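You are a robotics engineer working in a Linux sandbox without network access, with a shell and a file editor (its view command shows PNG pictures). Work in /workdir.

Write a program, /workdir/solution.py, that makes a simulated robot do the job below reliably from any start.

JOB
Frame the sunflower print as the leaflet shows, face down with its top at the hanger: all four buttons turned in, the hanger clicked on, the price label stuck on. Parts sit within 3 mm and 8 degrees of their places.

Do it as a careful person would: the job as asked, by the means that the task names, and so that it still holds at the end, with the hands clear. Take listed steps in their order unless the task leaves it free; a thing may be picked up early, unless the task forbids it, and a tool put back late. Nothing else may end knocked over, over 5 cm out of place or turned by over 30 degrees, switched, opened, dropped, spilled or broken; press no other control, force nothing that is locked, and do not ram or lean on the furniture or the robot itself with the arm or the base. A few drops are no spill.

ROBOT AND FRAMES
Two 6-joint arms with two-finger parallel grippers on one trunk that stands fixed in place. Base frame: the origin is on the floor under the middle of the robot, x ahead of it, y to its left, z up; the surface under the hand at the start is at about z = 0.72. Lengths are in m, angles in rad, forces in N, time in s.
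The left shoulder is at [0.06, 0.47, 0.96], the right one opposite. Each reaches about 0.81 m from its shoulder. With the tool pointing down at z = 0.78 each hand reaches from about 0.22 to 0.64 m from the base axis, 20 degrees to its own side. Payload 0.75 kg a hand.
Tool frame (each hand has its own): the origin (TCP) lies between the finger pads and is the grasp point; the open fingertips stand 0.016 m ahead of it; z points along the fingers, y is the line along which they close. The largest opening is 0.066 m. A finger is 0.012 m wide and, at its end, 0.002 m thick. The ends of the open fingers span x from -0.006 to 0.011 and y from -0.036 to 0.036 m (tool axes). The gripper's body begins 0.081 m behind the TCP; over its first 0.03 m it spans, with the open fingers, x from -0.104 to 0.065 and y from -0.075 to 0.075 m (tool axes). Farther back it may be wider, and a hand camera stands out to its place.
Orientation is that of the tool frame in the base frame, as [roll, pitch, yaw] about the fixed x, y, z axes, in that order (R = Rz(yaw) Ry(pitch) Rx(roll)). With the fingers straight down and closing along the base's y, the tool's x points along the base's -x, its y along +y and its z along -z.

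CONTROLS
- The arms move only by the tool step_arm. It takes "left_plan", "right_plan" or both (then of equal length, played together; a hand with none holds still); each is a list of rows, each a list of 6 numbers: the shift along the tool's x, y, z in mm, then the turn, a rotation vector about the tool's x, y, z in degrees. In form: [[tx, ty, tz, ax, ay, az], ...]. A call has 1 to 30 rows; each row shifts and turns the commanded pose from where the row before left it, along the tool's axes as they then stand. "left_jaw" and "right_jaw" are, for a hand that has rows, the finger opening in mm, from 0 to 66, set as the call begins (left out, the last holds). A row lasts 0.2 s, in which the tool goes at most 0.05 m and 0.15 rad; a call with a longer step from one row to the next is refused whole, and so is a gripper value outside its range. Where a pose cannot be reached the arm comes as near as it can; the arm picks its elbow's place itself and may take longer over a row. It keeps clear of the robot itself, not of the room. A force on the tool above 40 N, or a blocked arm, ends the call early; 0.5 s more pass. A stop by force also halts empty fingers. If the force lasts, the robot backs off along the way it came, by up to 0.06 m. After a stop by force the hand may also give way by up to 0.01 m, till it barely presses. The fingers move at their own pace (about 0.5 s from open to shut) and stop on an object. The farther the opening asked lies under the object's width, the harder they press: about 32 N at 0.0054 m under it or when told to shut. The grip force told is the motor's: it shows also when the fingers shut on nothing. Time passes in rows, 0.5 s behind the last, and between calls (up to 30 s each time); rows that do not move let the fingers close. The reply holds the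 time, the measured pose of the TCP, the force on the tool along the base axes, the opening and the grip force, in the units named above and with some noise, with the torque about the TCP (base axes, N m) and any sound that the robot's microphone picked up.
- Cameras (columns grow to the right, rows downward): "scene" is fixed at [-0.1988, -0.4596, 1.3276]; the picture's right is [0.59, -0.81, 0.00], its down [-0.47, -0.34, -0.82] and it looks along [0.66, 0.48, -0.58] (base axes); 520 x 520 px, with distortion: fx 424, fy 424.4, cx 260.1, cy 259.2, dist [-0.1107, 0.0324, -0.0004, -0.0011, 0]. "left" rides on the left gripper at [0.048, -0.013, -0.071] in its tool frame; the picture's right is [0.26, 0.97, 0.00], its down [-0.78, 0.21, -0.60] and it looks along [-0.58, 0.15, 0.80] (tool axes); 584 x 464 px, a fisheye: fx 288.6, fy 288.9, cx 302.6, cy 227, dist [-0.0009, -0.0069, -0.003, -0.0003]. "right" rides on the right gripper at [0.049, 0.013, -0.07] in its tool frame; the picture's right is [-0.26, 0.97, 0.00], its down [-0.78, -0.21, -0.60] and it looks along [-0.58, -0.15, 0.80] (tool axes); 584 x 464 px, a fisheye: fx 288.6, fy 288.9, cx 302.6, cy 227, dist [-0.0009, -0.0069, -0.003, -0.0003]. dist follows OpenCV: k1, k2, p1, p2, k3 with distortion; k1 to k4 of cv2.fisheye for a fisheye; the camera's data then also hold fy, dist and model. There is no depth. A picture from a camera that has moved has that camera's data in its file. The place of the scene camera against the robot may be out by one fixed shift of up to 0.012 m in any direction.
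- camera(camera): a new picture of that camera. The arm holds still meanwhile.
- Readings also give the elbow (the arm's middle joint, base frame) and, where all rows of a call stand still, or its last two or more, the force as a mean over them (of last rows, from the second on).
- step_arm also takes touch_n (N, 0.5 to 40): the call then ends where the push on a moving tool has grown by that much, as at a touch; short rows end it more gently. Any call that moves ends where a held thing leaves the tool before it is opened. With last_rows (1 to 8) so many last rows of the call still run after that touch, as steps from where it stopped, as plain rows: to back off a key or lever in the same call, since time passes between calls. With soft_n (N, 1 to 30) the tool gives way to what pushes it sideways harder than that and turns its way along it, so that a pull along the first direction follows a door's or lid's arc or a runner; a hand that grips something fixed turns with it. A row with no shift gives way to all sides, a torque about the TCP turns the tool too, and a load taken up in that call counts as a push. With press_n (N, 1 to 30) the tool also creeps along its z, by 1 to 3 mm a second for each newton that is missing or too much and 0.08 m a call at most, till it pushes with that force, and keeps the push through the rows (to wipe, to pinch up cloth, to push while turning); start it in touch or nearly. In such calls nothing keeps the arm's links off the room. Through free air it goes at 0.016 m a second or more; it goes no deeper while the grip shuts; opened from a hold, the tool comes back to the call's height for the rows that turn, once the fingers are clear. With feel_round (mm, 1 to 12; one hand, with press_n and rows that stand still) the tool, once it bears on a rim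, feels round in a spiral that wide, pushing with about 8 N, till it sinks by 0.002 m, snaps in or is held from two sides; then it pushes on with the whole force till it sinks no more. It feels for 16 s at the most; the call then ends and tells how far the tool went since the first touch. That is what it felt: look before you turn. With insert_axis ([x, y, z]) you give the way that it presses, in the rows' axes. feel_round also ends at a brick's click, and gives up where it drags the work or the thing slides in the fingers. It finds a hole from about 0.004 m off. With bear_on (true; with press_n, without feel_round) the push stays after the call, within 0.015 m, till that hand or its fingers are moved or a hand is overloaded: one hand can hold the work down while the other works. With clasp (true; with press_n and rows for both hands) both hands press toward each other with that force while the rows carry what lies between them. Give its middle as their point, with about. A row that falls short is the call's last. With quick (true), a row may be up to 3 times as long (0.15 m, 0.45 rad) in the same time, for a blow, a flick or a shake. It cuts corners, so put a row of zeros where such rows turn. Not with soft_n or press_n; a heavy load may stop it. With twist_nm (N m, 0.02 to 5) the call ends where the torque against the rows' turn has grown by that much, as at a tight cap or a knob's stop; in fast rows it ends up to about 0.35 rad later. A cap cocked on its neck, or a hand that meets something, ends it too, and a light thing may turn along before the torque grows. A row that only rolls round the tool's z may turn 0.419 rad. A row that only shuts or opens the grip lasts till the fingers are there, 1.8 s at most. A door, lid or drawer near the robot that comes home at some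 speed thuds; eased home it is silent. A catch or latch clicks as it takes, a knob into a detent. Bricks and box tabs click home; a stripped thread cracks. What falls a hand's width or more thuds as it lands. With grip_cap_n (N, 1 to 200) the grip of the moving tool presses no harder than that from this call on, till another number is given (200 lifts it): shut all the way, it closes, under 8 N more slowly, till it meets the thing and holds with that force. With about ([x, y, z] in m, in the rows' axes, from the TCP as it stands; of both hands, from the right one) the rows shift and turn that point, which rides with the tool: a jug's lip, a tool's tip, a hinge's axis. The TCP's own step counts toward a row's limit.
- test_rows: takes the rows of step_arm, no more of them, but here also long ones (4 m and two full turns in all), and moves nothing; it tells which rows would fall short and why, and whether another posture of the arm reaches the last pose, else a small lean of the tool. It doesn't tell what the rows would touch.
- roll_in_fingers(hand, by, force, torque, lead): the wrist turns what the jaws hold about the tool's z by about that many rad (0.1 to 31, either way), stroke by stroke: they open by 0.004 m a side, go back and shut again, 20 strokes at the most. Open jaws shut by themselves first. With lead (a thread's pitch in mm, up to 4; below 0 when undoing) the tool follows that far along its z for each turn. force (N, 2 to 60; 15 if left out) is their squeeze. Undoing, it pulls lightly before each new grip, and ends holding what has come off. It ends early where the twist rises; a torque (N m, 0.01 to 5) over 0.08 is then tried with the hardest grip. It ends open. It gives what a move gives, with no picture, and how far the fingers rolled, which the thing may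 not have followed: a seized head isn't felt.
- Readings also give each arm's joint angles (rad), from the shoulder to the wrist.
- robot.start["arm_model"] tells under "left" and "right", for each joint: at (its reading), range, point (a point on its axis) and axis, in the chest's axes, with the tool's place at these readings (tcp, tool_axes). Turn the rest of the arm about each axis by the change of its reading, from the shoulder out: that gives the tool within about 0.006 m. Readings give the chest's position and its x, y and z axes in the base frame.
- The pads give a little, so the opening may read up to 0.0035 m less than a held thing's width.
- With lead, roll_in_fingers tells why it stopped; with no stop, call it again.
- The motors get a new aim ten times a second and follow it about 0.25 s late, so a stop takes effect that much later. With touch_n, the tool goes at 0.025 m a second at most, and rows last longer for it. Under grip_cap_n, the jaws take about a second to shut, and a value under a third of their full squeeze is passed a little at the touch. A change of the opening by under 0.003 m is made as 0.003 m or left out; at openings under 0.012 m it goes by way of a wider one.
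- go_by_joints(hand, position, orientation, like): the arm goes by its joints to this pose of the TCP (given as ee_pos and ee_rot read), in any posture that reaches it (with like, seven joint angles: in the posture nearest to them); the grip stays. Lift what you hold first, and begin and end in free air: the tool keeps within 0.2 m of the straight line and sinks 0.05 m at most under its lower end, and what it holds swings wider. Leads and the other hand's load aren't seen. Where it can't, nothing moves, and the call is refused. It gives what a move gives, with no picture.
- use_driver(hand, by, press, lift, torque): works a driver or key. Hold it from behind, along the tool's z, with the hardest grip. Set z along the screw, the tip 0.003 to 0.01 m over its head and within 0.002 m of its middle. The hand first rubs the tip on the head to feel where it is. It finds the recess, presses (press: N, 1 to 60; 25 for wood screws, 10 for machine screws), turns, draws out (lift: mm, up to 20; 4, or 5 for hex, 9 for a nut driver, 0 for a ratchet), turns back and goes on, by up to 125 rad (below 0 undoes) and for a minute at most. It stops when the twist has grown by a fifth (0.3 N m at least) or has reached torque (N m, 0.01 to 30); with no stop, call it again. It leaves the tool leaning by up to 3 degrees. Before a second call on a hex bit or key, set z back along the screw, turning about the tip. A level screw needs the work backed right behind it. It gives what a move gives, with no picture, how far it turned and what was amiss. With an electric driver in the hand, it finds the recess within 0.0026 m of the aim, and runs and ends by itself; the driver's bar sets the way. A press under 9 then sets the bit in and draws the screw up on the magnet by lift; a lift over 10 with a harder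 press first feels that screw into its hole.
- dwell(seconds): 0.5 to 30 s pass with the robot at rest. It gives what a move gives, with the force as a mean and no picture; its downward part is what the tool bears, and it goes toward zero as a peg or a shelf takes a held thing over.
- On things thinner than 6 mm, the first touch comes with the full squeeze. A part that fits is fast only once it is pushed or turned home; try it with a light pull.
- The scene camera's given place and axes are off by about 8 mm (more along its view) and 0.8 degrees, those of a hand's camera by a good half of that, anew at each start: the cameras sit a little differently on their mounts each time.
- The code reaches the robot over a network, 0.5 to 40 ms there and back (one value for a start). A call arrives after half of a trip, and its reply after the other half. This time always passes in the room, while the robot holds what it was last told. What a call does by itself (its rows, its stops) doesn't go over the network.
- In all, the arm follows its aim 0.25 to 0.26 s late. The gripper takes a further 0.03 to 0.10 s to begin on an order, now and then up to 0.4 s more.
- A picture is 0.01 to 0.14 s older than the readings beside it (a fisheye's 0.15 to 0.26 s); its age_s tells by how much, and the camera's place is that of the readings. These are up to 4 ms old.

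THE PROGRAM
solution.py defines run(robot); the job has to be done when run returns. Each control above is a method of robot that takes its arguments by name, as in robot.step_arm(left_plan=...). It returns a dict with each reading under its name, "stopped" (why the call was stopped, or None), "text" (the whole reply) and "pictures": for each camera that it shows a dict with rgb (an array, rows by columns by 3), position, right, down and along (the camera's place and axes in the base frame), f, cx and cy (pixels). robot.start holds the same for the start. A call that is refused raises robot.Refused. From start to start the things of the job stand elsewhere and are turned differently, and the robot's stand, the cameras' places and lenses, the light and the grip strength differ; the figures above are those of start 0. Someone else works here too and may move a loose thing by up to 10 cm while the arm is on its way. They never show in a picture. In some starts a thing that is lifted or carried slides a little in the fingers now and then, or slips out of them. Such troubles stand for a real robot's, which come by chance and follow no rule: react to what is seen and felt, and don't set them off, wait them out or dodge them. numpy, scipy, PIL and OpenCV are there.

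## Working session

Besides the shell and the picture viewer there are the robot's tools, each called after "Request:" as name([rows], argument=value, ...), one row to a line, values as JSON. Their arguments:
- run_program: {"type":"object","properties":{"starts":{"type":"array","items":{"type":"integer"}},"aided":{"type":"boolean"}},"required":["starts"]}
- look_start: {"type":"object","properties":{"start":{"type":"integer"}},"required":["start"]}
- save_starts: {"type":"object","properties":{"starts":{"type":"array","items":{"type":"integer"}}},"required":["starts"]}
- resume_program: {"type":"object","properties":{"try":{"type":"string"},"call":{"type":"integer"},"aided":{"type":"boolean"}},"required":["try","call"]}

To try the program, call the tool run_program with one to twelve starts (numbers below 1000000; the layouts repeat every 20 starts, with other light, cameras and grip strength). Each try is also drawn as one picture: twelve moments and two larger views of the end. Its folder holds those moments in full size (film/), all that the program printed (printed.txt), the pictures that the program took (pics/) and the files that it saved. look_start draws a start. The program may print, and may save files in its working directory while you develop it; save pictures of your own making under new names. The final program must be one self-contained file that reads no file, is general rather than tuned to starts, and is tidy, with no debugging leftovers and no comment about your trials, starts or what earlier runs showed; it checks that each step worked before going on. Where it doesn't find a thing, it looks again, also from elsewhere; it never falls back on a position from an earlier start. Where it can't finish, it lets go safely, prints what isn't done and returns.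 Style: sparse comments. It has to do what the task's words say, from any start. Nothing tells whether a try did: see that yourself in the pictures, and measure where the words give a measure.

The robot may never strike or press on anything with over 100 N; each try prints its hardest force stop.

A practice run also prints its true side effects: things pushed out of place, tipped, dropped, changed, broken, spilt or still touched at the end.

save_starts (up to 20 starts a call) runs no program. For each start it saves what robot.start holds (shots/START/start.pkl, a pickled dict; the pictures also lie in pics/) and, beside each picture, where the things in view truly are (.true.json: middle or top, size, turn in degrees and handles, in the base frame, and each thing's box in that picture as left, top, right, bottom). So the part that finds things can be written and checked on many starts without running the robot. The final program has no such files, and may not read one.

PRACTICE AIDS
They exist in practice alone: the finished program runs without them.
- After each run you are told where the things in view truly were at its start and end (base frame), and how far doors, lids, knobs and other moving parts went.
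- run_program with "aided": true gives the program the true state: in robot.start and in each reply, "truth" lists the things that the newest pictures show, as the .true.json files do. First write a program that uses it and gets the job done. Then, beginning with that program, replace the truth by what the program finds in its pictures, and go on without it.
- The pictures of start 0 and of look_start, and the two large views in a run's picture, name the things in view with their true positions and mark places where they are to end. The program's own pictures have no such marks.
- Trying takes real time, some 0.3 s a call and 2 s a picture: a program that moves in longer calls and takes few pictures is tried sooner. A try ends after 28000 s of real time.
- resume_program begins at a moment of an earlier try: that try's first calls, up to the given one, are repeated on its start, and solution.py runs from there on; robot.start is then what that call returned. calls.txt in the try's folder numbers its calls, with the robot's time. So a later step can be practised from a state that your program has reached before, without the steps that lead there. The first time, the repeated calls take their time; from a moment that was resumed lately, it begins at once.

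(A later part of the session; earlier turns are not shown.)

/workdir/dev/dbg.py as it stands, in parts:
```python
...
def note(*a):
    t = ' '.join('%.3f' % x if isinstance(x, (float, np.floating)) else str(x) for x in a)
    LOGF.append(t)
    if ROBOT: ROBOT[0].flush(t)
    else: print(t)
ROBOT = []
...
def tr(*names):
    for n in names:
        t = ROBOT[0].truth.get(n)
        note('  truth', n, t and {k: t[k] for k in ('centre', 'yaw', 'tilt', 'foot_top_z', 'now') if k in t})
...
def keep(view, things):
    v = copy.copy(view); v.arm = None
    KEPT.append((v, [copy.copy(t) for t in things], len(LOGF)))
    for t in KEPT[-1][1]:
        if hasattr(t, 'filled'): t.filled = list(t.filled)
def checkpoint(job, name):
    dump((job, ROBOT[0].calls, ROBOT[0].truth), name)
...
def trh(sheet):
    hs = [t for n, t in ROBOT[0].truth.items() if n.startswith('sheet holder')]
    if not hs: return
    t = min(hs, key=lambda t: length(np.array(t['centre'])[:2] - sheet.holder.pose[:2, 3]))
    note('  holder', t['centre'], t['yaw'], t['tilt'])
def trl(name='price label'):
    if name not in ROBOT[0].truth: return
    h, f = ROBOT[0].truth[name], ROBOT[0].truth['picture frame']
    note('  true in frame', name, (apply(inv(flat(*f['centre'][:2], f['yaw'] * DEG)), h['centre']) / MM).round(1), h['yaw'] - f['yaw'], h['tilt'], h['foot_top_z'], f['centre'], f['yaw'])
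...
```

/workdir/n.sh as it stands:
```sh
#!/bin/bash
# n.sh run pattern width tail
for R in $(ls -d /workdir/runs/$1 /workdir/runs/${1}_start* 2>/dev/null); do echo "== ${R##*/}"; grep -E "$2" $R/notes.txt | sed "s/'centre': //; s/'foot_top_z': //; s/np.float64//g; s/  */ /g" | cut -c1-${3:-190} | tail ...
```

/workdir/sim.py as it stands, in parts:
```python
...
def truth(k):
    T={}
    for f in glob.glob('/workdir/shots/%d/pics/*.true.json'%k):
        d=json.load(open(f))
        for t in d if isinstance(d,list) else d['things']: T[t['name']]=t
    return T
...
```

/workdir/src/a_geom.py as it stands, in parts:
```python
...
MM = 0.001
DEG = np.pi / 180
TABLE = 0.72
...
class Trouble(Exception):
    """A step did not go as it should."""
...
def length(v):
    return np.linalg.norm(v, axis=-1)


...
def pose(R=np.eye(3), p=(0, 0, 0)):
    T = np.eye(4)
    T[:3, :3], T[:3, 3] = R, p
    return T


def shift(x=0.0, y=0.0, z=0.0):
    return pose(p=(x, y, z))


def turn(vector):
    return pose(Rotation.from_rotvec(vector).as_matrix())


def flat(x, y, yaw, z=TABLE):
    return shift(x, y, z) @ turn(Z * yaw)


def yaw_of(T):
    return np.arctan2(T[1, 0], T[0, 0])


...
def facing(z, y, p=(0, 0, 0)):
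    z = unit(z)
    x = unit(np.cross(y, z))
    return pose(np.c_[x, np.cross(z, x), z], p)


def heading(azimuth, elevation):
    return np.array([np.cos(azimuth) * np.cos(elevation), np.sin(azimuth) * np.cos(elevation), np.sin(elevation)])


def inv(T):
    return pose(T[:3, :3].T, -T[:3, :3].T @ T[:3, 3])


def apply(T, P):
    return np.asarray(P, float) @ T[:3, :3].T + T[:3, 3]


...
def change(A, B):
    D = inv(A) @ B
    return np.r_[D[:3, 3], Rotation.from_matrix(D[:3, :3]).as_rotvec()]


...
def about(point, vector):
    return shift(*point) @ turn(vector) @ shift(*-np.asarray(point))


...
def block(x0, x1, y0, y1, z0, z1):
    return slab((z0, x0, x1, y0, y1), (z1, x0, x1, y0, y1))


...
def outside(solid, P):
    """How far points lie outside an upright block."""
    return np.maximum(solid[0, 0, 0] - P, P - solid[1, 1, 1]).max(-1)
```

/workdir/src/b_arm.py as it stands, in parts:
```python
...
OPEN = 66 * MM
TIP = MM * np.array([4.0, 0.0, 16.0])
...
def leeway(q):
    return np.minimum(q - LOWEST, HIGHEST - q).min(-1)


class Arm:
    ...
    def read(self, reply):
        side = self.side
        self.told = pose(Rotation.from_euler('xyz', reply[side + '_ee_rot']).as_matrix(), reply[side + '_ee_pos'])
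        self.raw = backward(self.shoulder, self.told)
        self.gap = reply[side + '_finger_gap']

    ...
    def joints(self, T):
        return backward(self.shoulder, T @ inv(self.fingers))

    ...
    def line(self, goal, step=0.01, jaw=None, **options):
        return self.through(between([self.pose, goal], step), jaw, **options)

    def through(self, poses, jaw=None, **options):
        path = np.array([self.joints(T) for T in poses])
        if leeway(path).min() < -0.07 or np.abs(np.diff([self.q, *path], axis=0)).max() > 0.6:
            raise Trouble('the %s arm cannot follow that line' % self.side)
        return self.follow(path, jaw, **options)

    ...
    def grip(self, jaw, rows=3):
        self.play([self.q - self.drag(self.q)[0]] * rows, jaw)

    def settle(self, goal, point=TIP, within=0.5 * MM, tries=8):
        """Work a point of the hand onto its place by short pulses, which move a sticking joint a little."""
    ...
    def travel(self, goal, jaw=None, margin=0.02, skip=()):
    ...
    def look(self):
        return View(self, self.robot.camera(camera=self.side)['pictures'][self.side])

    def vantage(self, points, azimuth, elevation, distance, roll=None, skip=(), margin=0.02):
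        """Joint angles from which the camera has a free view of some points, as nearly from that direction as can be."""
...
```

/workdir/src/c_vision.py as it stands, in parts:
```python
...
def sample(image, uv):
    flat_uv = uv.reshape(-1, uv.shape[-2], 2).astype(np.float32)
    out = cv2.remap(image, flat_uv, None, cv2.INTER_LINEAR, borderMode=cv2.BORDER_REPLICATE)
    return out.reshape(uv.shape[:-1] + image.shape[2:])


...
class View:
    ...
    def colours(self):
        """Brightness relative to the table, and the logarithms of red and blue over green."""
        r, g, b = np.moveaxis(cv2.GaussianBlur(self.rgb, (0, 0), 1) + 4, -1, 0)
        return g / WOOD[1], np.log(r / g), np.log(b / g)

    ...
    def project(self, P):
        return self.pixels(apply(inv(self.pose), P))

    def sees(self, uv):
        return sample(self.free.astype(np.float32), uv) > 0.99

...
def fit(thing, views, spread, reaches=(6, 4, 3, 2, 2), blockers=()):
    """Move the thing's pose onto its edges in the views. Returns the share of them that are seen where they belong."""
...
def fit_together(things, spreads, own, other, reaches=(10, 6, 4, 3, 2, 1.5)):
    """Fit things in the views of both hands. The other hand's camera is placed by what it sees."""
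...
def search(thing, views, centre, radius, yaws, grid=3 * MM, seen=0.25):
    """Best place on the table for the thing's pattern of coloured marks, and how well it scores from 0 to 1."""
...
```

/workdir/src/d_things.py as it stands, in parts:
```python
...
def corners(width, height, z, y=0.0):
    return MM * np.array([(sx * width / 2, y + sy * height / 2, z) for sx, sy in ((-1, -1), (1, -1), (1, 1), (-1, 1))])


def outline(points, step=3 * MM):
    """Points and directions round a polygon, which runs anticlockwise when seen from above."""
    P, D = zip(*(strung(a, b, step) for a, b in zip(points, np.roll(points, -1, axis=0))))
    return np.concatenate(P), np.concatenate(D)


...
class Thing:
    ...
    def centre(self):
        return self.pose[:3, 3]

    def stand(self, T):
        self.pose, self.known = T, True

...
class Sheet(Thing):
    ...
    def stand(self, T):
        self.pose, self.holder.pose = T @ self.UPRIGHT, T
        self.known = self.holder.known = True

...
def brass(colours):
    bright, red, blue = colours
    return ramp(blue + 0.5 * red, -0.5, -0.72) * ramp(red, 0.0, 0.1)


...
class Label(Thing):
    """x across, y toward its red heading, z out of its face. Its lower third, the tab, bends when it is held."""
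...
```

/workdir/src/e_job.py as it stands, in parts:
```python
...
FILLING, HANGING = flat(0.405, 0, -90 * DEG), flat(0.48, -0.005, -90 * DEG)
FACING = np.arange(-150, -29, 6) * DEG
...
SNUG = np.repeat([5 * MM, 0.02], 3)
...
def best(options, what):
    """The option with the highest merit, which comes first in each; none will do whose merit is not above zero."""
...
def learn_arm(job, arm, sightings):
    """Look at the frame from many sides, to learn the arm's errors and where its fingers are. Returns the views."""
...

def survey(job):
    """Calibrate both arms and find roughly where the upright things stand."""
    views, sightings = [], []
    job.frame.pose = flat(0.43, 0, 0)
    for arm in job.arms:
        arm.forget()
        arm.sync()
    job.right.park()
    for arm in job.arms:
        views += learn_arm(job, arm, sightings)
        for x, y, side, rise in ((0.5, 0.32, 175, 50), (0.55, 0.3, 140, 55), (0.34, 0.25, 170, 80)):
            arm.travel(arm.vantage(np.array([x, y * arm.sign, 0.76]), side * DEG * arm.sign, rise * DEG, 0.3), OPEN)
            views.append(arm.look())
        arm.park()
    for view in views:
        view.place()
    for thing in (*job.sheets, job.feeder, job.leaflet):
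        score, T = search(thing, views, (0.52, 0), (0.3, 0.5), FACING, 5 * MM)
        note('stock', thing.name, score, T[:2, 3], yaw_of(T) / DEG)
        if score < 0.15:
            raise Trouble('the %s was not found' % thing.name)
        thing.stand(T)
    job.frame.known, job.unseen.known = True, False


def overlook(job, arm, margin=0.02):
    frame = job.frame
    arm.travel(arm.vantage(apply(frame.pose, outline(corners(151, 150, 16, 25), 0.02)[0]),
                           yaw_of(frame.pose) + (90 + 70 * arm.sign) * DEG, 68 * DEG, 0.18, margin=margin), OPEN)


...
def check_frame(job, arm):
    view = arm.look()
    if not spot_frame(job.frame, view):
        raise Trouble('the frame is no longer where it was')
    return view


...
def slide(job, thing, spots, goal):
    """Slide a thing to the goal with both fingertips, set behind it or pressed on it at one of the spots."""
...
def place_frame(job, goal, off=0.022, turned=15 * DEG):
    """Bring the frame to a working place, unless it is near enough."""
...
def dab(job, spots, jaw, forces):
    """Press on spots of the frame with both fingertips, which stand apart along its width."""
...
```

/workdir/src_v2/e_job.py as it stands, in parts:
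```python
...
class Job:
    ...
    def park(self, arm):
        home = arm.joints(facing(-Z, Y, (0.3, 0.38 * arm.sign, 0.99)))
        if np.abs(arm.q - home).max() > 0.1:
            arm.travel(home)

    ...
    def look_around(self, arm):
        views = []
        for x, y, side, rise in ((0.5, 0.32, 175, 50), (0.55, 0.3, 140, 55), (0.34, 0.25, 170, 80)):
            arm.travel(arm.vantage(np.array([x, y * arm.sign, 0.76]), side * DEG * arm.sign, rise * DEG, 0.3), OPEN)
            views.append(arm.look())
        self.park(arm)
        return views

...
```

```bash
cd /workdir && python - <<'E'
def sub(path, old, new):
    s=open(path).read(); assert s.count(old)==1, (path, old, s.count(old)); open(path,'w').write(s.replace(old,new))
p='src/e_job.py'
sub(p,'''def survey(job):''','''def look_around(arm):
    views = []
    for x, y, side, rise in ((0.5, 0.32, 175, 50), (0.55, 0.3, 140, 55), (0.34, 0.25, 170, 80)):
        arm.travel(arm.vantage(np.array([x, y * arm.sign, 0.76]), side * DEG * arm.sign, rise * DEG, 0.3), OPEN)
        views.append(arm.look())
    arm.park()
    return views


def locate(thing, views):
    score, T = search(thing, views, (0.52, 0), (0.3, 0.5), FACING, 5 * MM)
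    note('stock', thing.name, score, T[:2, 3], yaw_of(T) / DEG)
    thing.stand(T)


def survey(job):''')
sub(p,'''        views += learn_arm(job, arm, sightings)
        for x, y, side, rise in ((0.5, 0.32, 175, 50), (0.55, 0.3, 140, 55), (0.34, 0.25, 170, 80)):
            arm.travel(arm.vantage(np.array([x, y * arm.sign, 0.76]), side * DEG * arm.sign, rise * DEG, 0.3), OPEN)
            views.append(arm.look())
        arm.park()
''','''        views += learn_arm(job, arm, sightings) + look_around(arm)
''')
sub(p,'''        score, T = search(thing, views, (0.52, 0), (0.3, 0.5), FACING, 5 * MM)
        note('stock', thing.name, score, T[:2, 3], yaw_of(T) / DEG)
        if score < 0.15:
            raise Trouble('the %s was not found' % thing.name)
        thing.stand(T)
    job.frame.known''','''        locate(thing, views)
    job.frame.known''')
E
cat > src/f_sheets.py <<'E'


# ---------------------------------------------------------------- the four sheets

SLOPE, STEEP, CANT = 30 * DEG, 60 * DEG, 35 * DEG
BITE, CHUTE, PINCHED = 4 * MM, 44 * MM, 0.35 * MM
CARRIED = [4 * MM, 4 * MM, 1.5 * MM, 0.02, 0.015, 0.05]
HELD = [2 * MM, 2 * MM, 0.15 * MM, 0.002, 0.002, 0.03]


def laying(frame, sheet, side=1, offset=(0, 0, 0), slope=SLOPE, roll=0.0):
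    """The sheet's pose on the frame, raised about its far corner on that side from where it is to lie."""
    z = frame.floor
    corner = np.array([51 * MM * side, 76 * MM, z])
    return (shift(*offset) @ about(corner, Y * roll * side) @ about(corner, -X * slope)
            @ shift(z=z + sheet.thickness / 2) @ turn(X * np.pi))


def release(frame, grip):
    """Poses of the open hand in which a sheet's near edge slides down the lower finger and off its tip.
    The finger is canted, so that the edge runs on its corner and does not catch on the pad."""
    far, lower = np.array([0, 76.3 * MM, frame.floor]), np.sign(grip[1, 2])
    tip, upper = TIP + Y * lower * CHUTE / 2, TIP - Y * lower * CHUTE / 2

    def hand(slope, pitch, cant):
        edge = far + 0.152 * heading(-np.pi / 2, slope)
        return (shift(*edge) @ turn(X * (np.pi - pitch)) @ shift(0, -76 * MM, -CHUTE / 2) @ inv(grip)
                @ about(tip, -Z * lower * cant))

    cant = max((CANT, -CANT), key=lambda cant: apply(hand(0, STEEP, cant), upper)[2] + 2 * MM * (cant > 0))
    slopes = np.array([5, 25]) * DEG
    least = np.interp((frame.TOP + 5) * MM, [apply(hand(slope, STEEP, cant), tip)[2] for slope in slopes], slopes)
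    way = [hand(*step) for step in np.linspace((SLOPE - CHUTE / 0.3, SLOPE, 0), (least, STEEP, cant), 14)]
    return [frame.pose @ T for T in way + [shift(y=-0.024) @ way[-1]]]


def find_sheet(job, sheet):
    for rise, distance, lost in ((40, 0.2, False), (50, 0.28, False), (60, 0.36, False), (50, 0.28, True)):
        if lost:
            locate(sheet, look_around(job.left) + look_around(job.right))
        arm = job.left if sheet.centre[1] > 0 else job.right
        arm.other.park()
        rim = apply(sheet.pose, outline(corners(*sheet.SIZE, 0), 0.03)[0])
        arm.travel(arm.vantage(rim, yaw_of(sheet.pose) - np.pi / 2, rise * DEG, distance), OPEN)
        view = arm.look()
        before, fits = sheet.holder.pose, []
        for guess in (before, search(sheet, [view], sheet.centre, 0.12, FACING, 4 * MM, 0.7)[1]):
            sheet.stand(guess)
            share = fit(sheet, [view], [0.02, 0.004, 0.02, 0.02, 0.15, 0.02], (12, 8, 5, 3, 2), [sheet.holder])
            fits.append((share, sheet.pose))
        share, sheet.pose = max(fits, key=lambda option: option[0])
        note('find', sheet.name, [round(f[0], 2) for f in fits], sheet.centre, yaw_of(sheet.pose) / DEG)
        tr(sheet.name)
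        keep(view, [sheet])
        if share > 0.7:
            sheet.holder.pose = flat(*apply(sheet.pose, -82 * MM * Y)[:2], yaw_of(sheet.pose))
            return
        sheet.stand(before)
    raise Trouble('the %s was not found' % sheet.name)


def drawn_near(sheet, tip, drag=0.0):
    """The sheet's pose with its holder tipped and slid toward the robot."""
    return sheet.pose @ shift(z=drag * MM) @ about(MM * np.array([0, -82, 34]), X * tip * DEG)


def plan_grasp(job, sheet):
    """An arm and its way to the sheet's top edge. A sheet too far off is tipped into reach and stood up nearer,
    since it would jam in a tilted holder."""
    leans = [(tip, lean) for tip in range(0, 37, 3) for lean in range(0, 2 * tip + 1, 3)]
    options = [(0,)]
    for arm, skew, half in itertools.product(job.arms, (0, 15, -15), (1, -1)):
        hold = shift(y=76 * MM - BITE) @ turn(Z * skew * DEG) @ facing(-Y, Z * half) @ shift(-TIP[0])

        def reached(poses):
            return all(leeway(arm.joints(T)) > 0.02 for T in poses)

        def tipping(tip, lean):
            arc = [drawn_near(sheet, tip * s) @ about(76 * MM * Y, X * lean * DEG * (1 - s)) @ hold
                   for s in np.linspace(0, 1, tip // 2 + 1)]
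            return [arc[0] @ shift(z=-0.05)] + arc

        def lifting(tip, drag):
            return [drawn_near(sheet, min(tip, 3), drag) @ shift(y=h) @ hold for h in (0, 0.035)]

        tip, lean = next((option for option in leans if reached(tipping(*option))), (None, None))
        drag = next((drag for drag in range(0, 150, 6) if tip is not None and reached(lifting(tip, drag))), None)
        if drag is None:
            continue
        draw = [drawn_near(sheet, *step) @ hold for step in np.linspace((tip, 0), (min(tip, 3), drag), 1 + drag // 5)]
        way = tipping(tip, lean), draw[1:], lifting(tip, drag)[1]
        lay = [job.frame.pose @ laying(job.frame, sheet, offset=Z * h) @ hold for h in (0.03, 0)]
        ease = min(arm.ease([*way[0][:2], draw[0], draw[-1], way[2]], [sheet], 0.04),
                   arm.ease(lay + release(job.frame, inv(hold))[::7], [job.frame, sheet], 0.02, margin=0))
        if ease > 0:
            note('option', arm.side, skew, half, tip, lean, drag, ease)
            options.append((100 + 10 * ease - tip - drag / 4 - abs(skew) / 2, arm, hold, way, drag * MM))
    return best(options, sheet.name)


def take_sheet(job, sheet):
    holder = sheet.holder
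    find_sheet(job, sheet)
    arm, hold, ((above, *arc), draw, lifted), drag = plan_grasp(job, sheet)
    arm.travel(arm.joints(above), 0.04, 0.012)
    arm.settle(above, within=1.5 * MM)
    arm.line(arc[0])
    if len(arc) > 1:
        arm.through(arc[:1] * 2 + arc, 0.016)
    arm.settle(arc[-1], within=1.5 * MM, tries=4)
    arm.grip(0)
    note('gap', arm.gap / MM, change(arc[-1], arm.pose) / MM)
    if not PINCHED < arm.gap < 5 * MM:
        raise Trouble('the fingers missed the %s' % sheet.name)
    if draw:
        arm.through(draw, free=False)
    holder.home, holder.pose = holder.pose if holder.home is None else holder.home, holder.pose @ shift(y=-drag)
    arm.line(lifted, 0.005, free=False)
    trh(sheet)
    if arm.gap < PINCHED or length(change(lifted, arm.pose)[:3]) > 0.015:
        sheet.stand(holder.pose)
        raise Trouble('the %s did not come out of its holder' % sheet.name)
    arm.load, sheet.arm, sheet.known = (sheet, inv(hold)), arm, False


def watch(job, arm, spread):
    """Measure the frame and the held thing with both cameras."""
    frame, (thing, grip) = job.frame, arm.load
    own, other = arm.look(), arm.other.look()
    before, thing.pose = frame.pose, arm.pose @ grip
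    shares = fit_together([frame, thing], [SNUG, spread], own, other)
    note('watch', np.array(shares).round(2), (change(grip, inv(arm.pose) @ thing.pose) / MM).round(1),
         'at', (apply(inv(frame.pose), thing.centre) / MM).round(1), 'frame', (frame.centre / MM).round(1), yaw_of(frame.pose) / DEG)
    trl(thing.name)
    keep(own, [frame, thing])
    keep(other, [frame, thing])
    if min(shares) < 0.4:
        frame.pose = before
        raise Trouble('the %s is not seen over the frame' % thing.name)
    arm.load = (thing, inv(arm.pose) @ thing.pose)


def enter(job, arm, side):
    """Lower one far corner into the rebate, push it into the frame's corner, and bring the other one down."""
    frame, (sheet, _) = job.frame, arm.load
    depth = frame.TOP - frame.floor / MM
    sunk, roll = depth - 7, 0.11

    def hand(x, y, z, tilt=roll):
        return frame.pose @ laying(frame, sheet, side, MM * np.array([x * side, y, z]), roll=tilt) @ inv(arm.load[1])

    corner = MM * np.array([51 * side, -76, 0])
    for height, within in ((depth + 3, 1.2), (max(sunk, 0) + 0.5, 0.8)):
        goal = hand(-4, -6, height)
        arm.line(goal, 0.004)
        arm.settle(goal, apply(arm.load[1], corner), within * MM)
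        watch(job, arm, HELD)
    way = [hand(*step) for step in np.linspace((-4, -6, sunk, roll), (2, 1, sunk, roll), 6)[1:]]
    way += [hand(*step) for step in np.linspace((2, 1, sunk, roll), (4, 2, sunk, 0), 7)[1:]]
    way += [hand(*step) for step in np.linspace((4, 2, sunk, 0), (3.5, 3.5, min(sunk / 2, 0), 0), 3)[1:]]
    arm.through(way, free=False)
    watch(job, arm, HELD)
    edge = apply(inv(frame.pose) @ sheet.pose, corners(*sheet.SIZE, sheet.thickness / 2 / MM)[:2])
    note('entered', ((edge - Z * frame.floor) / MM).round(1).tolist())
    return edge[:, 2].max() < frame.floor + max(2.5, depth - 4) * MM


def bring_sheet(job, sheet):
    """Take the sheet and set its far edge into the rebate."""
    frame = job.frame
    place_frame(job, FILLING)
    if not sheet.arm or sheet.arm.gap < PINCHED or not sheet.arm.load:
        for arm in job.arms:
            arm.load = None
        sheet.stand(sheet.holder.pose)
        take_sheet(job, sheet)
    arm = sheet.arm
    arm.travel(arm.joints(frame.pose @ laying(frame, sheet, offset=Z * 0.035) @ inv(arm.load[1])))
    if arm.gap < PINCHED:
        raise Trouble('the %s slipped out of the fingers' % sheet.name)
    overlook(job, arm.other, 0.03)
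    watch(job, arm, CARRIED)
    side = 1 if frame.centre[1] > 0 else -1
    for side in (side, side, -side):
        if enter(job, arm, side):
            return
        note('NOT ENTERED')


def let_down(job, arm):
    frame, (sheet, grip) = job.frame, arm.load
    *way, out = release(frame, grip)
    arm.load, sheet.contrast = None, (0.5, 0.5, -0.4)
    arm.grip(CHUTE)
    arm.through(way, free=False)
    arm.line(out, 0.0015)
    arm.line(out @ shift(z=-0.06), jaw=OPEN)


def seated(job, sheet):
    """Measure the sheet on the frame with both cameras; tells whether it lies flat in the rebate."""
    frame, arm, fits = job.frame, sheet.arm, []
    rim = apply(frame.pose, outline(corners(120, 170, 16), 0.03)[0])
    arm.travel(arm.vantage(rim, yaw_of(frame.pose) + (-90 - 35 * arm.sign) * DEG, 48 * DEG, 0.2), OPEN)
    overlook(job, arm.other)
    own, other = arm.look(), arm.other.look()
    seat, spread = laying(frame, sheet, slope=0), np.repeat([5 * MM, 0.04], 3)
    fit_together([frame], [SNUG], own, other)
    for x, y, yaw in ((0, 0, 0), (0, -4, 0), (-6, -4, -4), (6, -4, 4), (-12, -4, -6), (12, -4, 6)):
        sheet.pose = frame.pose @ flat(x * MM, y * MM, yaw * DEG, -y * MM) @ seat
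        fits.append((fit(sheet, [own, other], spread, (10, 6, 4, 3, 2), [frame]), sheet.pose))
    sheet.pose = max(fits, key=lambda option: option[0])[1]
    shares = fit_together([frame, sheet], [SNUG, spread], own, other, (4, 3, 2, 1.5))
    miss = apply(inv(frame.pose) @ sheet.pose, corners(*sheet.SIZE, 0)) - apply(seat, corners(*sheet.SIZE, 0))
    note('inspect', np.round(shares, 2), np.round([f[0] for f in fits], 2), 'xy', (miss.mean(0)[:2] / MM).round(1), 'z', (miss[:, 2] / MM).round(1), 'frame', (frame.centre / MM).round(1))
    keep(own, [frame, sheet])
    keep(other, [frame, sheet])
    trl(sheet.name)
    if min(shares) < 0.5:
        raise Trouble('the %s does not lie on the frame' % sheet.name)
    return miss[:, 2].max() < 3 * MM


def coax(job, sheet, outward, height):
    """Slide both fingertips over a rail, pushing the sheet's edge off it."""
    frame, arm, options = job.frame, sheet.arm, []
    wall = np.abs(outward[:2]) @ frame.REBATE / 2 * MM
    rim = apply(inv(frame.pose) @ sheet.pose, corners(*sheet.SIZE, 0))
    edge = max(rim @ outward)
    backed = rim[rim @ outward < 0, 2].max() < frame.TOP * MM + sheet.thickness / 2 - MM
    jaw = OPEN if outward[0] else 0.046
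    for half, lean in itertools.product((1, -1), (0, 10, 20, 30)):
        touch = turn(np.cross(Z, outward) * -lean * DEG) @ facing(-Z, np.cross(Z, outward) * half)
        touch = touch @ shift(*-TIP + X * 5.5 * MM * np.sign(touch[:3, 0] @ outward))
        stop = wall - (4 if backed else 1) * MM + sheet.thickness * np.tan((lean + 10) * DEG)
        steps = (edge + 5 * MM, 0.035), (edge + 5 * MM, height + MM), (stop, height), (wall + 5 * MM, 0.035)
        poses = [frame.pose @ shift(*outward * far + Z * (frame.TOP * MM + up)) @ touch for far, up in steps]
        options.append((arm.ease(poses, [frame], jaw, margin=0) * (1 - lean / 35), poses))
    above, start, end, away = best(options, sheet.name)[0]
    arm.other.park()
    arm.travel(arm.joints(above), jaw, 0.01)
    arm.line(start, 0.006)
    arm.settle(start, within=0.7 * MM)
    arm.line(end, 0.002, free=False)
    note('coax', outward, edge / MM, backed, apply(inv(frame.pose) @ arm.pose, TIP) / MM, apply(inv(frame.pose) @ end, TIP) / MM)
    arm.line(away)


def seat_sheet(job, sheet):
    """Let the sheet down and coax it until it lies flat."""
    frame, heights = job.frame, [0, -1, 0.5, -2, 0, -1, 1]
    sides, urge = np.array([X, -X, Y, -Y]), np.array([3.0, 3.0, 1.0, 1.0])
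    if sheet.arm.load:
        checkpoint(job, 'entered%d' % len(frame.filled))
        let_down(job, sheet.arm)
    while not seated(job, sheet):
        if not heights:
            raise Trouble('the %s did not sink into the frame' % sheet.name)
        rim = apply(inv(frame.pose) @ sheet.pose, corners(*sheet.SIZE, 0))
        over = (rim @ sides.T).max(0) - np.repeat(frame.REBATE, 2) / 2 * MM
        raised = (rim[:, 2] - rim[:, 2].mean()) @ (rim @ sides.T > 0)
        k = ((over + 0.3 * raised) * urge).argmax()
        urge[k] /= 2
        coax(job, sheet, sides[k], heights.pop(0) * MM)
    frame.filled.append(sheet)


def put_back(job, sheet):
    """Slide a holder that was drawn near back toward its place."""
    holder, arm = sheet.holder, sheet.arm
    if length(holder.centre - holder.home[:3, 3]) < 0.028:
        return
    for _ in range(3):
        arm.other.park()
        top = apply(holder.pose, corners(124, 68, 22))
        arm.travel(arm.vantage(top, yaw_of(holder.pose) - np.pi / 2, 60 * DEG, 0.22), OPEN)
        yaws = yaw_of(holder.pose) + np.arange(-24, 25, 1.5) * DEG
        view = arm.look()
        score, found = search(holder, [view], holder.centre, 0.04, yaws, 1.5 * MM)
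        way = change(found, holder.home)
        note('holder', score, found[:2, 3], yaw_of(found) / DEG, 'way', way[:2] / MM, way[5] / DEG)
        trh(sheet)
        keep(view, [])
        if score < 0.2:
            raise Trouble('the %s was not found' % holder.name)
        holder.pose = found
        if length(way[:2]) < 0.036 and abs(way[5]) < 20 * DEG:
            return
        slide(job, holder, [((0, -42, 19), 1), ((0, 16, 22), 0.6), ((0, -18, 22), 0.4)], holder.home @ shift(y=-0.014))
    raise Trouble('the %s did not slide back' % holder.name)
E
cat > src/g_buttons.py <<'E'


# ---------------------------------------------------------------- the buttons

TURNED, ENOUGH = 94 * DEG, 86 * DEG


def button_angle(frame, button, view):
    """Measure the button; tells how far it is turned in."""
    seat, angles = frame.pose @ button.seat, np.arange(-21, 112, 3) * DEG
    tab = MM * np.array([(x, y, 1.5) for x in (8, 11, 14, 17) for y in (-2.5, 0, 2.5)]
                        + [(x, 0, z) for x in (9, 12, 15) for z in (5, 9)])
    uv = view.project(np.array([apply(seat @ turn(Z * angle), tab) for angle in angles]))
    score = (sample(brass(view.colours()), uv) * view.sees(uv)).mean(1)
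    button.pose = seat @ turn(Z * np.average(angles, weights=np.maximum(score - 0.7 * score.max(), 0) + 1e-9))
    share = fit(button, [view], [2 * MM, 2 * MM, 0.3 * MM, 0.002, 0.002, 0.2], (8, 5, 3, 2, 2))
    note('button', button.name, score.max(), share, yaw_of(inv(seat) @ button.pose) / DEG, 'true', ROBOT[0].truth.get(button.name.replace('button', 'turn button'), {}).get('now'))
    if score.max() < 0.4 or share < 0.5:
        raise Trouble('the %s is not seen' % button.name)
    return yaw_of(inv(seat) @ button.pose)


def turn_button(job, button):
    """Pinch the button's fin and turn it about its rivet."""
    frame, options = job.frame, []

    def look_from(angle):
        arm.travel(arm.joints(shift(z=0.04) @ frame.pose @ button.seat @ turn(Z * angle) @ hold), OPEN)
        return button_angle(frame, button, check_frame(job, arm))

    place_frame(job, FILLING, turned=20 * DEG)
    for arm, half, lean in itertools.product(job.arms, (1, -1), (0, 15, -15, 25, -25, 35, -35)):
        hold = shift((12 - lean / 15) * MM, 0, 3.5 * MM) @ turn(Y * lean * DEG) @ facing(-Z, Y * half)
        hold = hold @ shift(*-TIP) @ shift(z=-5 * MM * abs(np.sin(lean * DEG)))
        arc = [frame.pose @ button.seat @ turn(Z * angle) @ hold for angle in np.linspace(0, TURNED, 5)]
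        poses = [shift(z=0.04) @ arc[0], *arc, shift(z=0.04) @ arc[-1]]
        options.append((arm.ease(poses, [frame], 0.024, margin=0) * (1 - abs(lean) / 55), arm, hold))
    arm, hold = best(options, button.name)
    arm.other.park()
    angle = look_from(0)
    for more in (0, 3 * DEG, 6 * DEG, 9 * DEG):
        if angle > ENOUGH:
            break
        for height in (0.012, 0):
            arm.line(shift(z=height) @ button.pose @ hold, 0.005, 0.024)
            arm.settle(shift(z=height) @ button.pose @ hold, within=MM, tries=5)
        arm.grip(0)
        steps = np.linspace(0, TURNED + more - angle, 4 + int((TURNED - angle) / (6 * DEG)))
        arm.through([button.pose @ turn(Z * step) @ hold for step in steps], free=False)
        arm.grip(0.024)
        arm.line(shift(z=0.04) @ arm.pose)
        angle = look_from(np.pi / 2)
    arm.park()
    if angle <= ENOUGH:
        raise Trouble('the %s did not turn in' % button.name)
E
cat > src/h_hanger.py <<'E'


# ---------------------------------------------------------------- the hanger

SEAT = shift(0, -91.6 * MM, 16.2 * MM) @ turn(Z * np.pi)
LYING = [5 * MM, 3 * MM, 5 * MM, 0.02, 0.3, 0.02]
GRIPPED = [0.7 * MM, 1.5 * MM, 1.5 * MM, 0.03, 0.02, 0.02]
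ALL_ROUND = np.arange(0, 360, 10) * DEG


def pinch(lean, half, y, z):
    """The hand's pose on the hanger, closing along its plate and leaning from its z toward its y."""
    return facing(-heading(np.pi / 2, (90 - lean) * DEG), X * half, MM * np.array([0, y, z])) @ shift(*-TIP)


SLANTED = pinch(48, -1, 1, 8.6)


def spot_hanger(hanger, view, centre, radius):
    score, T = search(hanger, [view], centre, radius, ALL_ROUND, 1.5 * MM)
    fits = []
    for half in (0, np.pi):
        hanger.pose = T @ about(-5 * MM * Y, Z * half) @ hanger.ON_SIDE
        fits.append((fit(hanger, [view], LYING, (10, 6, 4, 3, 2, 1.5)), hanger.pose))
    share, T = max(fits, key=lambda option: option[0])
    hanger.pose = flat(*T[:2, 3], yaw_of(T), T[2, 3] - 5 * MM) @ hanger.ON_SIDE
    note('hanger', score, [round(float(f[0]), 2) for f in fits], apply(hanger.pose, 2.5 * MM * Z), yaw_of(hanger.pose) / DEG)
    keep(view, [hanger])
    tr('picture hanger')
    hanger.known = score > 0.4 and share > 0.55
    return hanger.known


def glints(frame, view):
    """Places on the table with a patch of brass colour, the largest first."""
    xs, ys = np.arange(0.18, 0.65, 2 * MM), np.arange(-0.3, 0.5, 2 * MM)
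    plane = np.stack(np.broadcast_arrays(xs[:, None], ys, TABLE + 5 * MM), -1)
    tint = sample(brass(view.colours()) * view.free, view.project(plane))
    tint *= length(plane - view.pose[:3, 3]) < 0.42
    tint *= outside(block(-76, 76, -101, 101, -50, 50), apply(inv(frame.pose), plane)) > 4 * MM
    mass = cv2.GaussianBlur(tint.astype(np.float32), (0, 0), 4)
    peaks = (mass == cv2.dilate(mass, np.ones((21, 21)))) & (mass > 0.06)
    note('glints', (plane[peaks][:, :2] / MM).round().tolist(), mass[peaks].round(2))
    keep(view, [])
    return plane[peaks][np.argsort(-mass[peaks])][:3]


def find_hanger(job, arm):
    hanger = job.hanger
    hanger.known = False
    for spot in ((0.34, 0.22), (0.34, 0.35), (0.45, 0.2), (0.3, 0.05)):
        arm.travel(arm.vantage(np.r_[spot, TABLE] + corners(160, 220, 0), np.pi, 65 * DEG, 0.24), OPEN)
        for place in glints(job.frame, arm.look()):
            arm.travel(arm.vantage(place + corners(50, 50, 0), np.pi, 65 * DEG, 0.15), OPEN)
            if spot_hanger(hanger, arm.look(), place, 0.03):
                return
    raise Trouble('the hanger was not found')


def pinch_ease(job, arm, T, hold, jaw):
    """How comfortably the hanger is reached where it lies; the fingers may come close to what is around it."""
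    down = shift(z=TABLE + 5 * MM - T[2, 3]) @ T @ hold
    return arm.ease([shift(z=0.03) @ down, down], [job.hanger], jaw, margin=-4 * MM)


def take_hanger(job, arm, hold, jaw):
    hanger = job.hanger
    arm.travel(arm.joints(shift(z=0.03) @ hanger.pose @ hold), OPEN, 0.012)
    if not spot_hanger(hanger, arm.look(), hanger.centre, 0.012):
        raise Trouble('the hanger is no longer where it was')
    goal = hanger.pose @ hold
    for height in (0.012, 0):
        arm.line(shift(z=height) @ goal, 0.005, jaw)
        arm.settle(shift(z=height) @ goal, within=0.7 * MM)
    arm.grip(0)
    note('gap', arm.gap / MM)
    if abs(arm.gap - (jaw - 0.016)) > 3 * MM:
        raise Trouble('the fingers missed the hanger')
    arm.load, hanger.known = (hanger, inv(arm.pose) @ hanger.pose), False
    arm.line(shift(z=0.04) @ goal, 0.008, free=False)


def turn_hanger(job, arm):
    """Lay the hanger where it can be taken at a slant."""
    hanger, options = job.hanger, []
    for x, y, yaw, half in itertools.product((0.39, 0.41), (0.15, 0.17), (-90, -75), (1, -1)):
        goal, hold = flat(x, y + job.frame.centre[1], yaw * DEG) @ hanger.ON_SIDE, pinch(90, half, -2.5, 0.75)
        eases = [pinch_ease(job, arm, T, hold, 0.055) for T in (hanger.pose, goal)]
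        options.append((min(*eases, pinch_ease(job, arm, goal, SLANTED, 0.037)), goal, hold))
    goal, hold = best(options, hanger.name)
    take_hanger(job, arm, hold, 0.055)
    down, arm.load = goal @ inv(arm.load[1]), None
    arm.travel(arm.joints(shift(z=0.04) @ down))
    arm.line(shift(z=MM) @ down, 0.006, free=False)
    hanger.stand(goal)
    arm.grip(0.055)
    arm.line(shift(z=0.03) @ down)
    arm.grip(OPEN)
    if not spot_hanger(hanger, arm.look(), hanger.centre, 0.02):
        raise Trouble('the hanger did not come to lie as it should')


def beside_seat(job, arm):
    seat = apply(job.frame.pose @ SEAT, corners(50, 20, 5))
    arm.travel(arm.vantage(seat, yaw_of(job.frame.pose) + 20 * DEG, 35 * DEG, 0.16), OPEN)


def hanger_height(job, arm):
    """How far the hanger stands above its seat, as both cameras see it."""
    frame, hanger = job.frame, job.hanger
    hanger.pose = frame.pose @ SEAT @ shift(z=1.5 * MM)
    own, other = arm.look(), arm.other.look()
    shares = fit_together([frame, hanger], [SNUG, np.repeat([3 * MM, 0.1], 3)], own, other)
    note('placed', np.round(shares, 2), (change(frame.pose @ SEAT, hanger.pose) / MM).round(1))
    trl('picture hanger')
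    keep(own, [frame, hanger])
    keep(other, [frame, hanger])
    if min(shares) < 0.4:
        raise Trouble('the hanger is not on its plate')
    return change(frame.pose @ SEAT, hanger.pose)[2]


def insert_hanger(job, arm):
    """Set the pegs into the holes of the frame's plate and let go."""
    frame, hanger = job.frame, job.hanger

    def hand(height):
        return frame.pose @ SEAT @ shift(z=height * MM) @ inv(arm.load[1])

    def lower(height, tries):
        arm.settle(hand(height), apply(arm.load[1], -6 * MM * Z), tries=tries)

    arm.travel(arm.joints(hand(30)), margin=0.012)
    if arm.gap < 0.015:
        raise Trouble('the hanger slipped out of the fingers')
    check_frame(job, arm)
    beside_seat(job, arm.other)
    watch(job, arm, GRIPPED)
    for _ in range(8):
        floor = arm.floor.copy()
        arm.line(hand(12), 0.004)
        for height in (12, 8):
            lower(height, 10)
            watch(job, arm, GRIPPED)
        for height in (5, 2):
            lower(height, 5)
        watch(job, arm, GRIPPED)
        arm.floor = floor
        note('to seat', (change(frame.pose @ SEAT, hanger.pose) / MM).round(1))
        if change(frame.pose @ SEAT, hanger.pose)[2] < 4.3 * MM:
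            break
    else:
        raise Trouble('the pegs did not find their holes')
    arm.load = None
    arm.grip(0.05)
    arm.line(shift(z=0.035) @ arm.pose, 0.006)
    arm.grip(OPEN)
    if hanger_height(job, arm) > 4.3 * MM:
        raise Trouble('the pegs are not in their holes')


def set_hanger(job):
    hanger, arm = job.hanger, job.left
    place_frame(job, HANGING, 0.012, 7 * DEG)
    if not arm.load or arm.gap < 0.015:
        arm.load = None
        find_hanger(job, arm)
        if pinch_ease(job, arm, hanger.pose, SLANTED, 0.037) < 0.1:
            turn_hanger(job, arm)
        take_hanger(job, arm, SLANTED, 0.037)
        checkpoint(job, 'hanger_taken')
    insert_hanger(job, arm)


def click_hanger(job):
    arm = dab(job, [apply(SEAT, 11 * MM * Z)], 0.012, range(10, 41, 5))
    trl('picture hanger')
    if not arm.sounds:
        raise Trouble('the hanger did not click')
    arm.park()
E
cat > src/i_label.py <<'E'


# ---------------------------------------------------------------- the label

SCOOP, LAYING, DROOP = 60 * MM, 45 * DEG, 6 * DEG
DANGLING = [4 * MM, 4 * MM, MM, 0.04, 0.015, 0.1]


def spot_label(job, view, radius):
    label, feeder = job.label, job.feeder
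    score, T = search(feeder, [view], feeder.centre, radius, FACING, 3 * MM, 0.5)
    label.pose, label.held = T @ label.ON_FEEDER, False
    share = fit(label, [view], [0.01, 0.01, 0.003, 0.01, 0.01, 0.1], (10, 6, 4, 3, 2))
    note('label', score, share, label.centre, yaw_of(label.pose) / DEG)
    keep(view, [label])
    tr('price label')
    if score < 0.5 or share < 0.7:
        return False
    label.pose = flat(*label.centre[:2], yaw_of(label.pose), label.centre[2])
    feeder.stand(flat(*(label.pose @ inv(label.ON_FEEDER))[:2, 3], yaw_of(label.pose)))
    return True


def find_label(job, arm):
    for side, distance, lost in ((-130, 0.16, False), (-170, 0.24, False), (-100, 0.3, False), (-130, 0.2, True)):
        if lost:
            locate(job.feeder, look_around(arm))
        edge = apply(job.feeder.pose @ Label.ON_FEEDER, corners(60, 85, 0))
        arm.travel(arm.vantage(edge, side * DEG, 65 * DEG, distance), OPEN)
        if spot_label(job, arm.look(), 0.12):
            return
    raise Trouble('the label was not found')


def scooping(label, slope, bend, back=0.0, gap=SCOOP):
    """The hand with its lower finger against the end of the tab, which is bent up so far."""
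    end = apply(label.tab(bend), -label.HEAD) - back * Y
    bite = (7 + 3 * bend / slope) * MM
    return label.pose @ shift(*end) @ turn(-X * slope) @ shift(0, bite, gap / 2) @ facing(Y, -Z) @ shift(*-TIP)


def take_label(job, arm):
    """Scoop the overhanging tab upright with the lower finger, pinch it and peel the label off."""
    label, options = job.label, []
    for slope in np.arange(68, 83, 2) * DEG:
        start = scooping(label, slope, 0, 6 * MM)
        poses = [shift(z=0.03) @ start, start, scooping(label, slope, slope), scooping(label, slope, slope, gap=0)]
        options.append((arm.ease(poses, [job.feeder], SCOOP, margin=-0.02) - slope / 4, slope))
    slope = max(options)[1]
    note('scoop', max(options)[0], slope / DEG)
    arm.travel(arm.joints(shift(z=0.03) @ scooping(label, slope, 0, 6 * MM)), SCOOP, 0.008)
    if not spot_label(job, arm.look(), 0.015):
        raise Trouble('the label is no longer where it was')
    start, hold = scooping(label, slope, 0, 6 * MM), scooping(label, slope, slope, gap=0)
    arm.line(start, 0.005)
    arm.settle(start, TIP + Y * SCOOP / 2, MM)
    arm.through([scooping(label, slope, 0, back * MM) for back in (4, 2, 0, -1)]
                + [scooping(label, slope, bend, -MM) for bend in np.linspace(0, slope, 14)], free=False)
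    for gap in np.linspace(SCOOP, 0, 6)[1:]:
        arm.line(scooping(label, slope, slope, gap=gap), jaw=gap, free=False)
    arm.load, label.held = (label, inv(hold) @ label.pose @ label.tab(slope + DROOP)), True
    arm.line(label.pose @ shift(0, 0.025, 0.075) @ inv(label.pose) @ hold, 0.005, free=False)
    note('label gap', arm.gap / MM)
    tr('price label')


def label_miss(job, arm):
    """How far the label lies from its place on the backing: along x and y, and turned."""
    frame, label, fits = job.frame, job.label, []
    view = check_frame(job, arm)
    for x, y in itertools.product((0, -5, 5), repeat=2):
        label.pose = frame.pose @ shift(x * MM, y * MM, frame.floor + 0.3 * MM)
        fits.append((fit(label, [view], [5 * MM, 5 * MM, 0.3 * MM, 0.01, 0.01, 0.1], (12, 8, 5, 3, 2)), label.pose))
    share, label.pose = max(fits, key=lambda option: option[0])
    miss = change(frame.pose, label.pose)
    note('label miss', share, miss[:2] / MM, miss[5] / DEG)
    keep(view, [frame, label])
    trl()
    if share < 0.6:
        raise Trouble('the label does not lie on the backing')
    return miss[[0, 1, 5]]


def lay_label(job, arm):
    """Set the label's far edge down, roll the rest down behind it and draw the finger out.
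    While its tab is still held, a label that lies amiss is peeled up and laid again."""
    frame, label, other, aim = job.frame, job.label, arm.other, np.zeros(3)

    def hand(height, raised=LAYING + DROOP):
        return (frame.pose @ flat(*aim, frame.floor + height * MM) @ about(label.HEAD, -X * raised)
                @ label.tab(LAYING + DROOP - raised) @ inv(label.tab(DROOP)) @ label.tab(DROOP) @ inv(arm.load[1]))

    arm.travel(arm.joints(hand(25)))
    above = apply(frame.pose, corners(104, 70, 16, 45))
    other.travel(other.vantage(above, yaw_of(frame.pose) + 130 * DEG, 85 * DEG, 0.16), OPEN)
    watch(job, arm, DANGLING)
    for k, enough in enumerate(np.linspace(1.4, 2.4, 8) * MM):
        way = [hand(height) for height in (10, 8, 6, 4, 2, 0)]
        way += [hand(*step) for step in np.linspace((-2, LAYING + DROOP), (2, 0), 14)]
        arm.line(way[0], 0.004)
        arm.through(way, free=False)
        miss = label_miss(job, other)
        if (length(miss[:2]) < enough and abs(miss[2]) < 4 * DEG) or k == 7:
            break
        arm.through(way[::-1] + [hand(15), hand(20)], free=False)
        aim -= miss * (0.6 if k else 1)
    arm.load, label.held = None, False
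    arm.grip(0.012)
    out = frame.pose @ shift(y=-0.02) @ inv(frame.pose) @ way[-1]
    arm.line(out, 0.003)
    arm.line(shift(z=0.05) @ out)


def set_label(job):
    arm = job.right
    place_frame(job, HANGING)
    if not arm.load:
        arm.other.park()
        find_label(job, arm)
        take_label(job, arm)
        checkpoint(job, 'label_taken')
    lay_label(job, arm)


def press_label(job):
    arm = dab(job, [np.array([0, y * MM, job.frame.floor]) for y in np.linspace(31.25, -31.25, 6)], 0.026, [10])
    overlook(job, arm)
    miss = label_miss(job, arm)
    arm.park()
    if length(miss[:2]) > 3 * MM or abs(miss[2]) > 8 * DEG:
        raise Trouble('the label is stuck on %.0f mm and %.0f degrees off' % (length(miss[:2]) / MM, abs(miss[2]) / DEG))
E
python - <<'E'
p='/workdir/src/i_label.py'
s=open(p).read()
s=s.replace("@ label.tab(LAYING + DROOP - raised) @ inv(label.tab(DROOP)) @ label.tab(DROOP) @ inv(arm.load[1]))","@ label.tab(LAYING + DROOP - raised) @ inv(arm.load[1]))")
open(p,'w').write(s)
E
```

```text
(no output)
```

```bash
cd /workdir && cat runs/05*/notes.txt runs/04*/notes.txt | grep SOUND | cut -d']' -f2 | sort | uniq -c; cat runs/05*/notes.txt runs/04*/notes.txt runs/03*/notes.txt | grep STOPPED | cut -d']' -f2 | sed 's/row [0-9]*//' | cut -c1-110 | sort | uniq -c;  ./n.sh 054 'placed|true in frame picture hanger' 130 3 | grep -v "^=="
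```

```text
      6  SOUND heard: snap
      1  STOPPED stopped in  (left hand): the force on the tool passed its limit at 40 N (the readings are from after 
      1  STOPPED stopped in  (left hand): the force on the tool passed its limit at 44 N (the readings are from after 
[388 788s] placed [0.86 0.96] [-0.4 -0.1 1.4 26.5 7.4 11.3]
[388 788s] true in frame picture hanger [ 1.2 -92.2 20. ] 180.000 0 [0.731, 0.748] [0.481, 0.001, 0.728] -87.000
[402 814s] true in frame picture hanger [ 0.2 -92.1 18. ] 180.000 0 [0.73, 0.747] [0.481, 0.001, 0.728] -87.000
[431 814s] placed [0.98 0.94] [-0.1 -0.2 1.2 8. 17.3 6.4]
[431 814s] true in frame picture hanger [ 0.6 -91.3 20. ] 180.000 0 [0.731, 0.748] [0.481, 0.012, 0.728] -86.000
[444 838s] true in frame picture hanger [ 0.6 -91.3 18. ] 180.000 0 [0.73, 0.747] [0.481, 0.012, 0.728] -86.000
[415 798s] placed [0.96 0.96] [ 0.1 -0.1 1.4 0.4 20.6 0.3]
[415 798s] true in frame picture hanger [ -0.8 -92.1 20. ] 179.000 0 [0.731, 0.748] [0.473, 0.017, 0.728] -87.000
[429 826s] true in frame picture hanger [ -0.8 -92.1 18. ] 179.000 0 [0.73, 0.747] [0.473, 0.017, 0.728] -87.000
[487 874s] placed [0.99 0.97] [ 0.4 -0.2 1.2 -32.9 9.6 -9.4]
[487 874s] true in frame picture hanger [ -0.2 -91.7 20. ] 179.000 0 [0.731, 0.748] [0.475, 0.019, 0.728] -83.000
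[501 901s] true in frame picture hanger [ -0.2 -91.7 18. ] 179.000 0 [0.73, 0.747] [0.475, 0.019, 0.728] -83.000
[385 761s] placed [0.97 0.98] [ 0.2 -0.5 1.1 -35.9 13.7 8.9]
[385 761s] true in frame picture hanger [ -0.2 -91.5 20. ] 180.000 0 [0.731, 0.748] [0.483, 0.042, 0.728] -74.000
[400 794s] true in frame picture hanger [ -0.2 -91.5 18. ] 180.000 0 [0.73, 0.747] [0.483, 0.041, 0.728] -74.000
[413 802s] placed [0.99 0.93] [-1.3 -1.5 6.6 -4.4 16.3 2.1]
[413 802s] true in frame picture hanger [ 1.1 -90.4 25. ] 179.000 0 [0.736, 0.754] [0.485, 0.019, 0.728] -85.000
[428 830s] true in frame picture hanger [ 1.1 -90.4 25. ] 179.000 0 [0.736, 0.754] [0.485, 0.019, 0.728] -85.000
```

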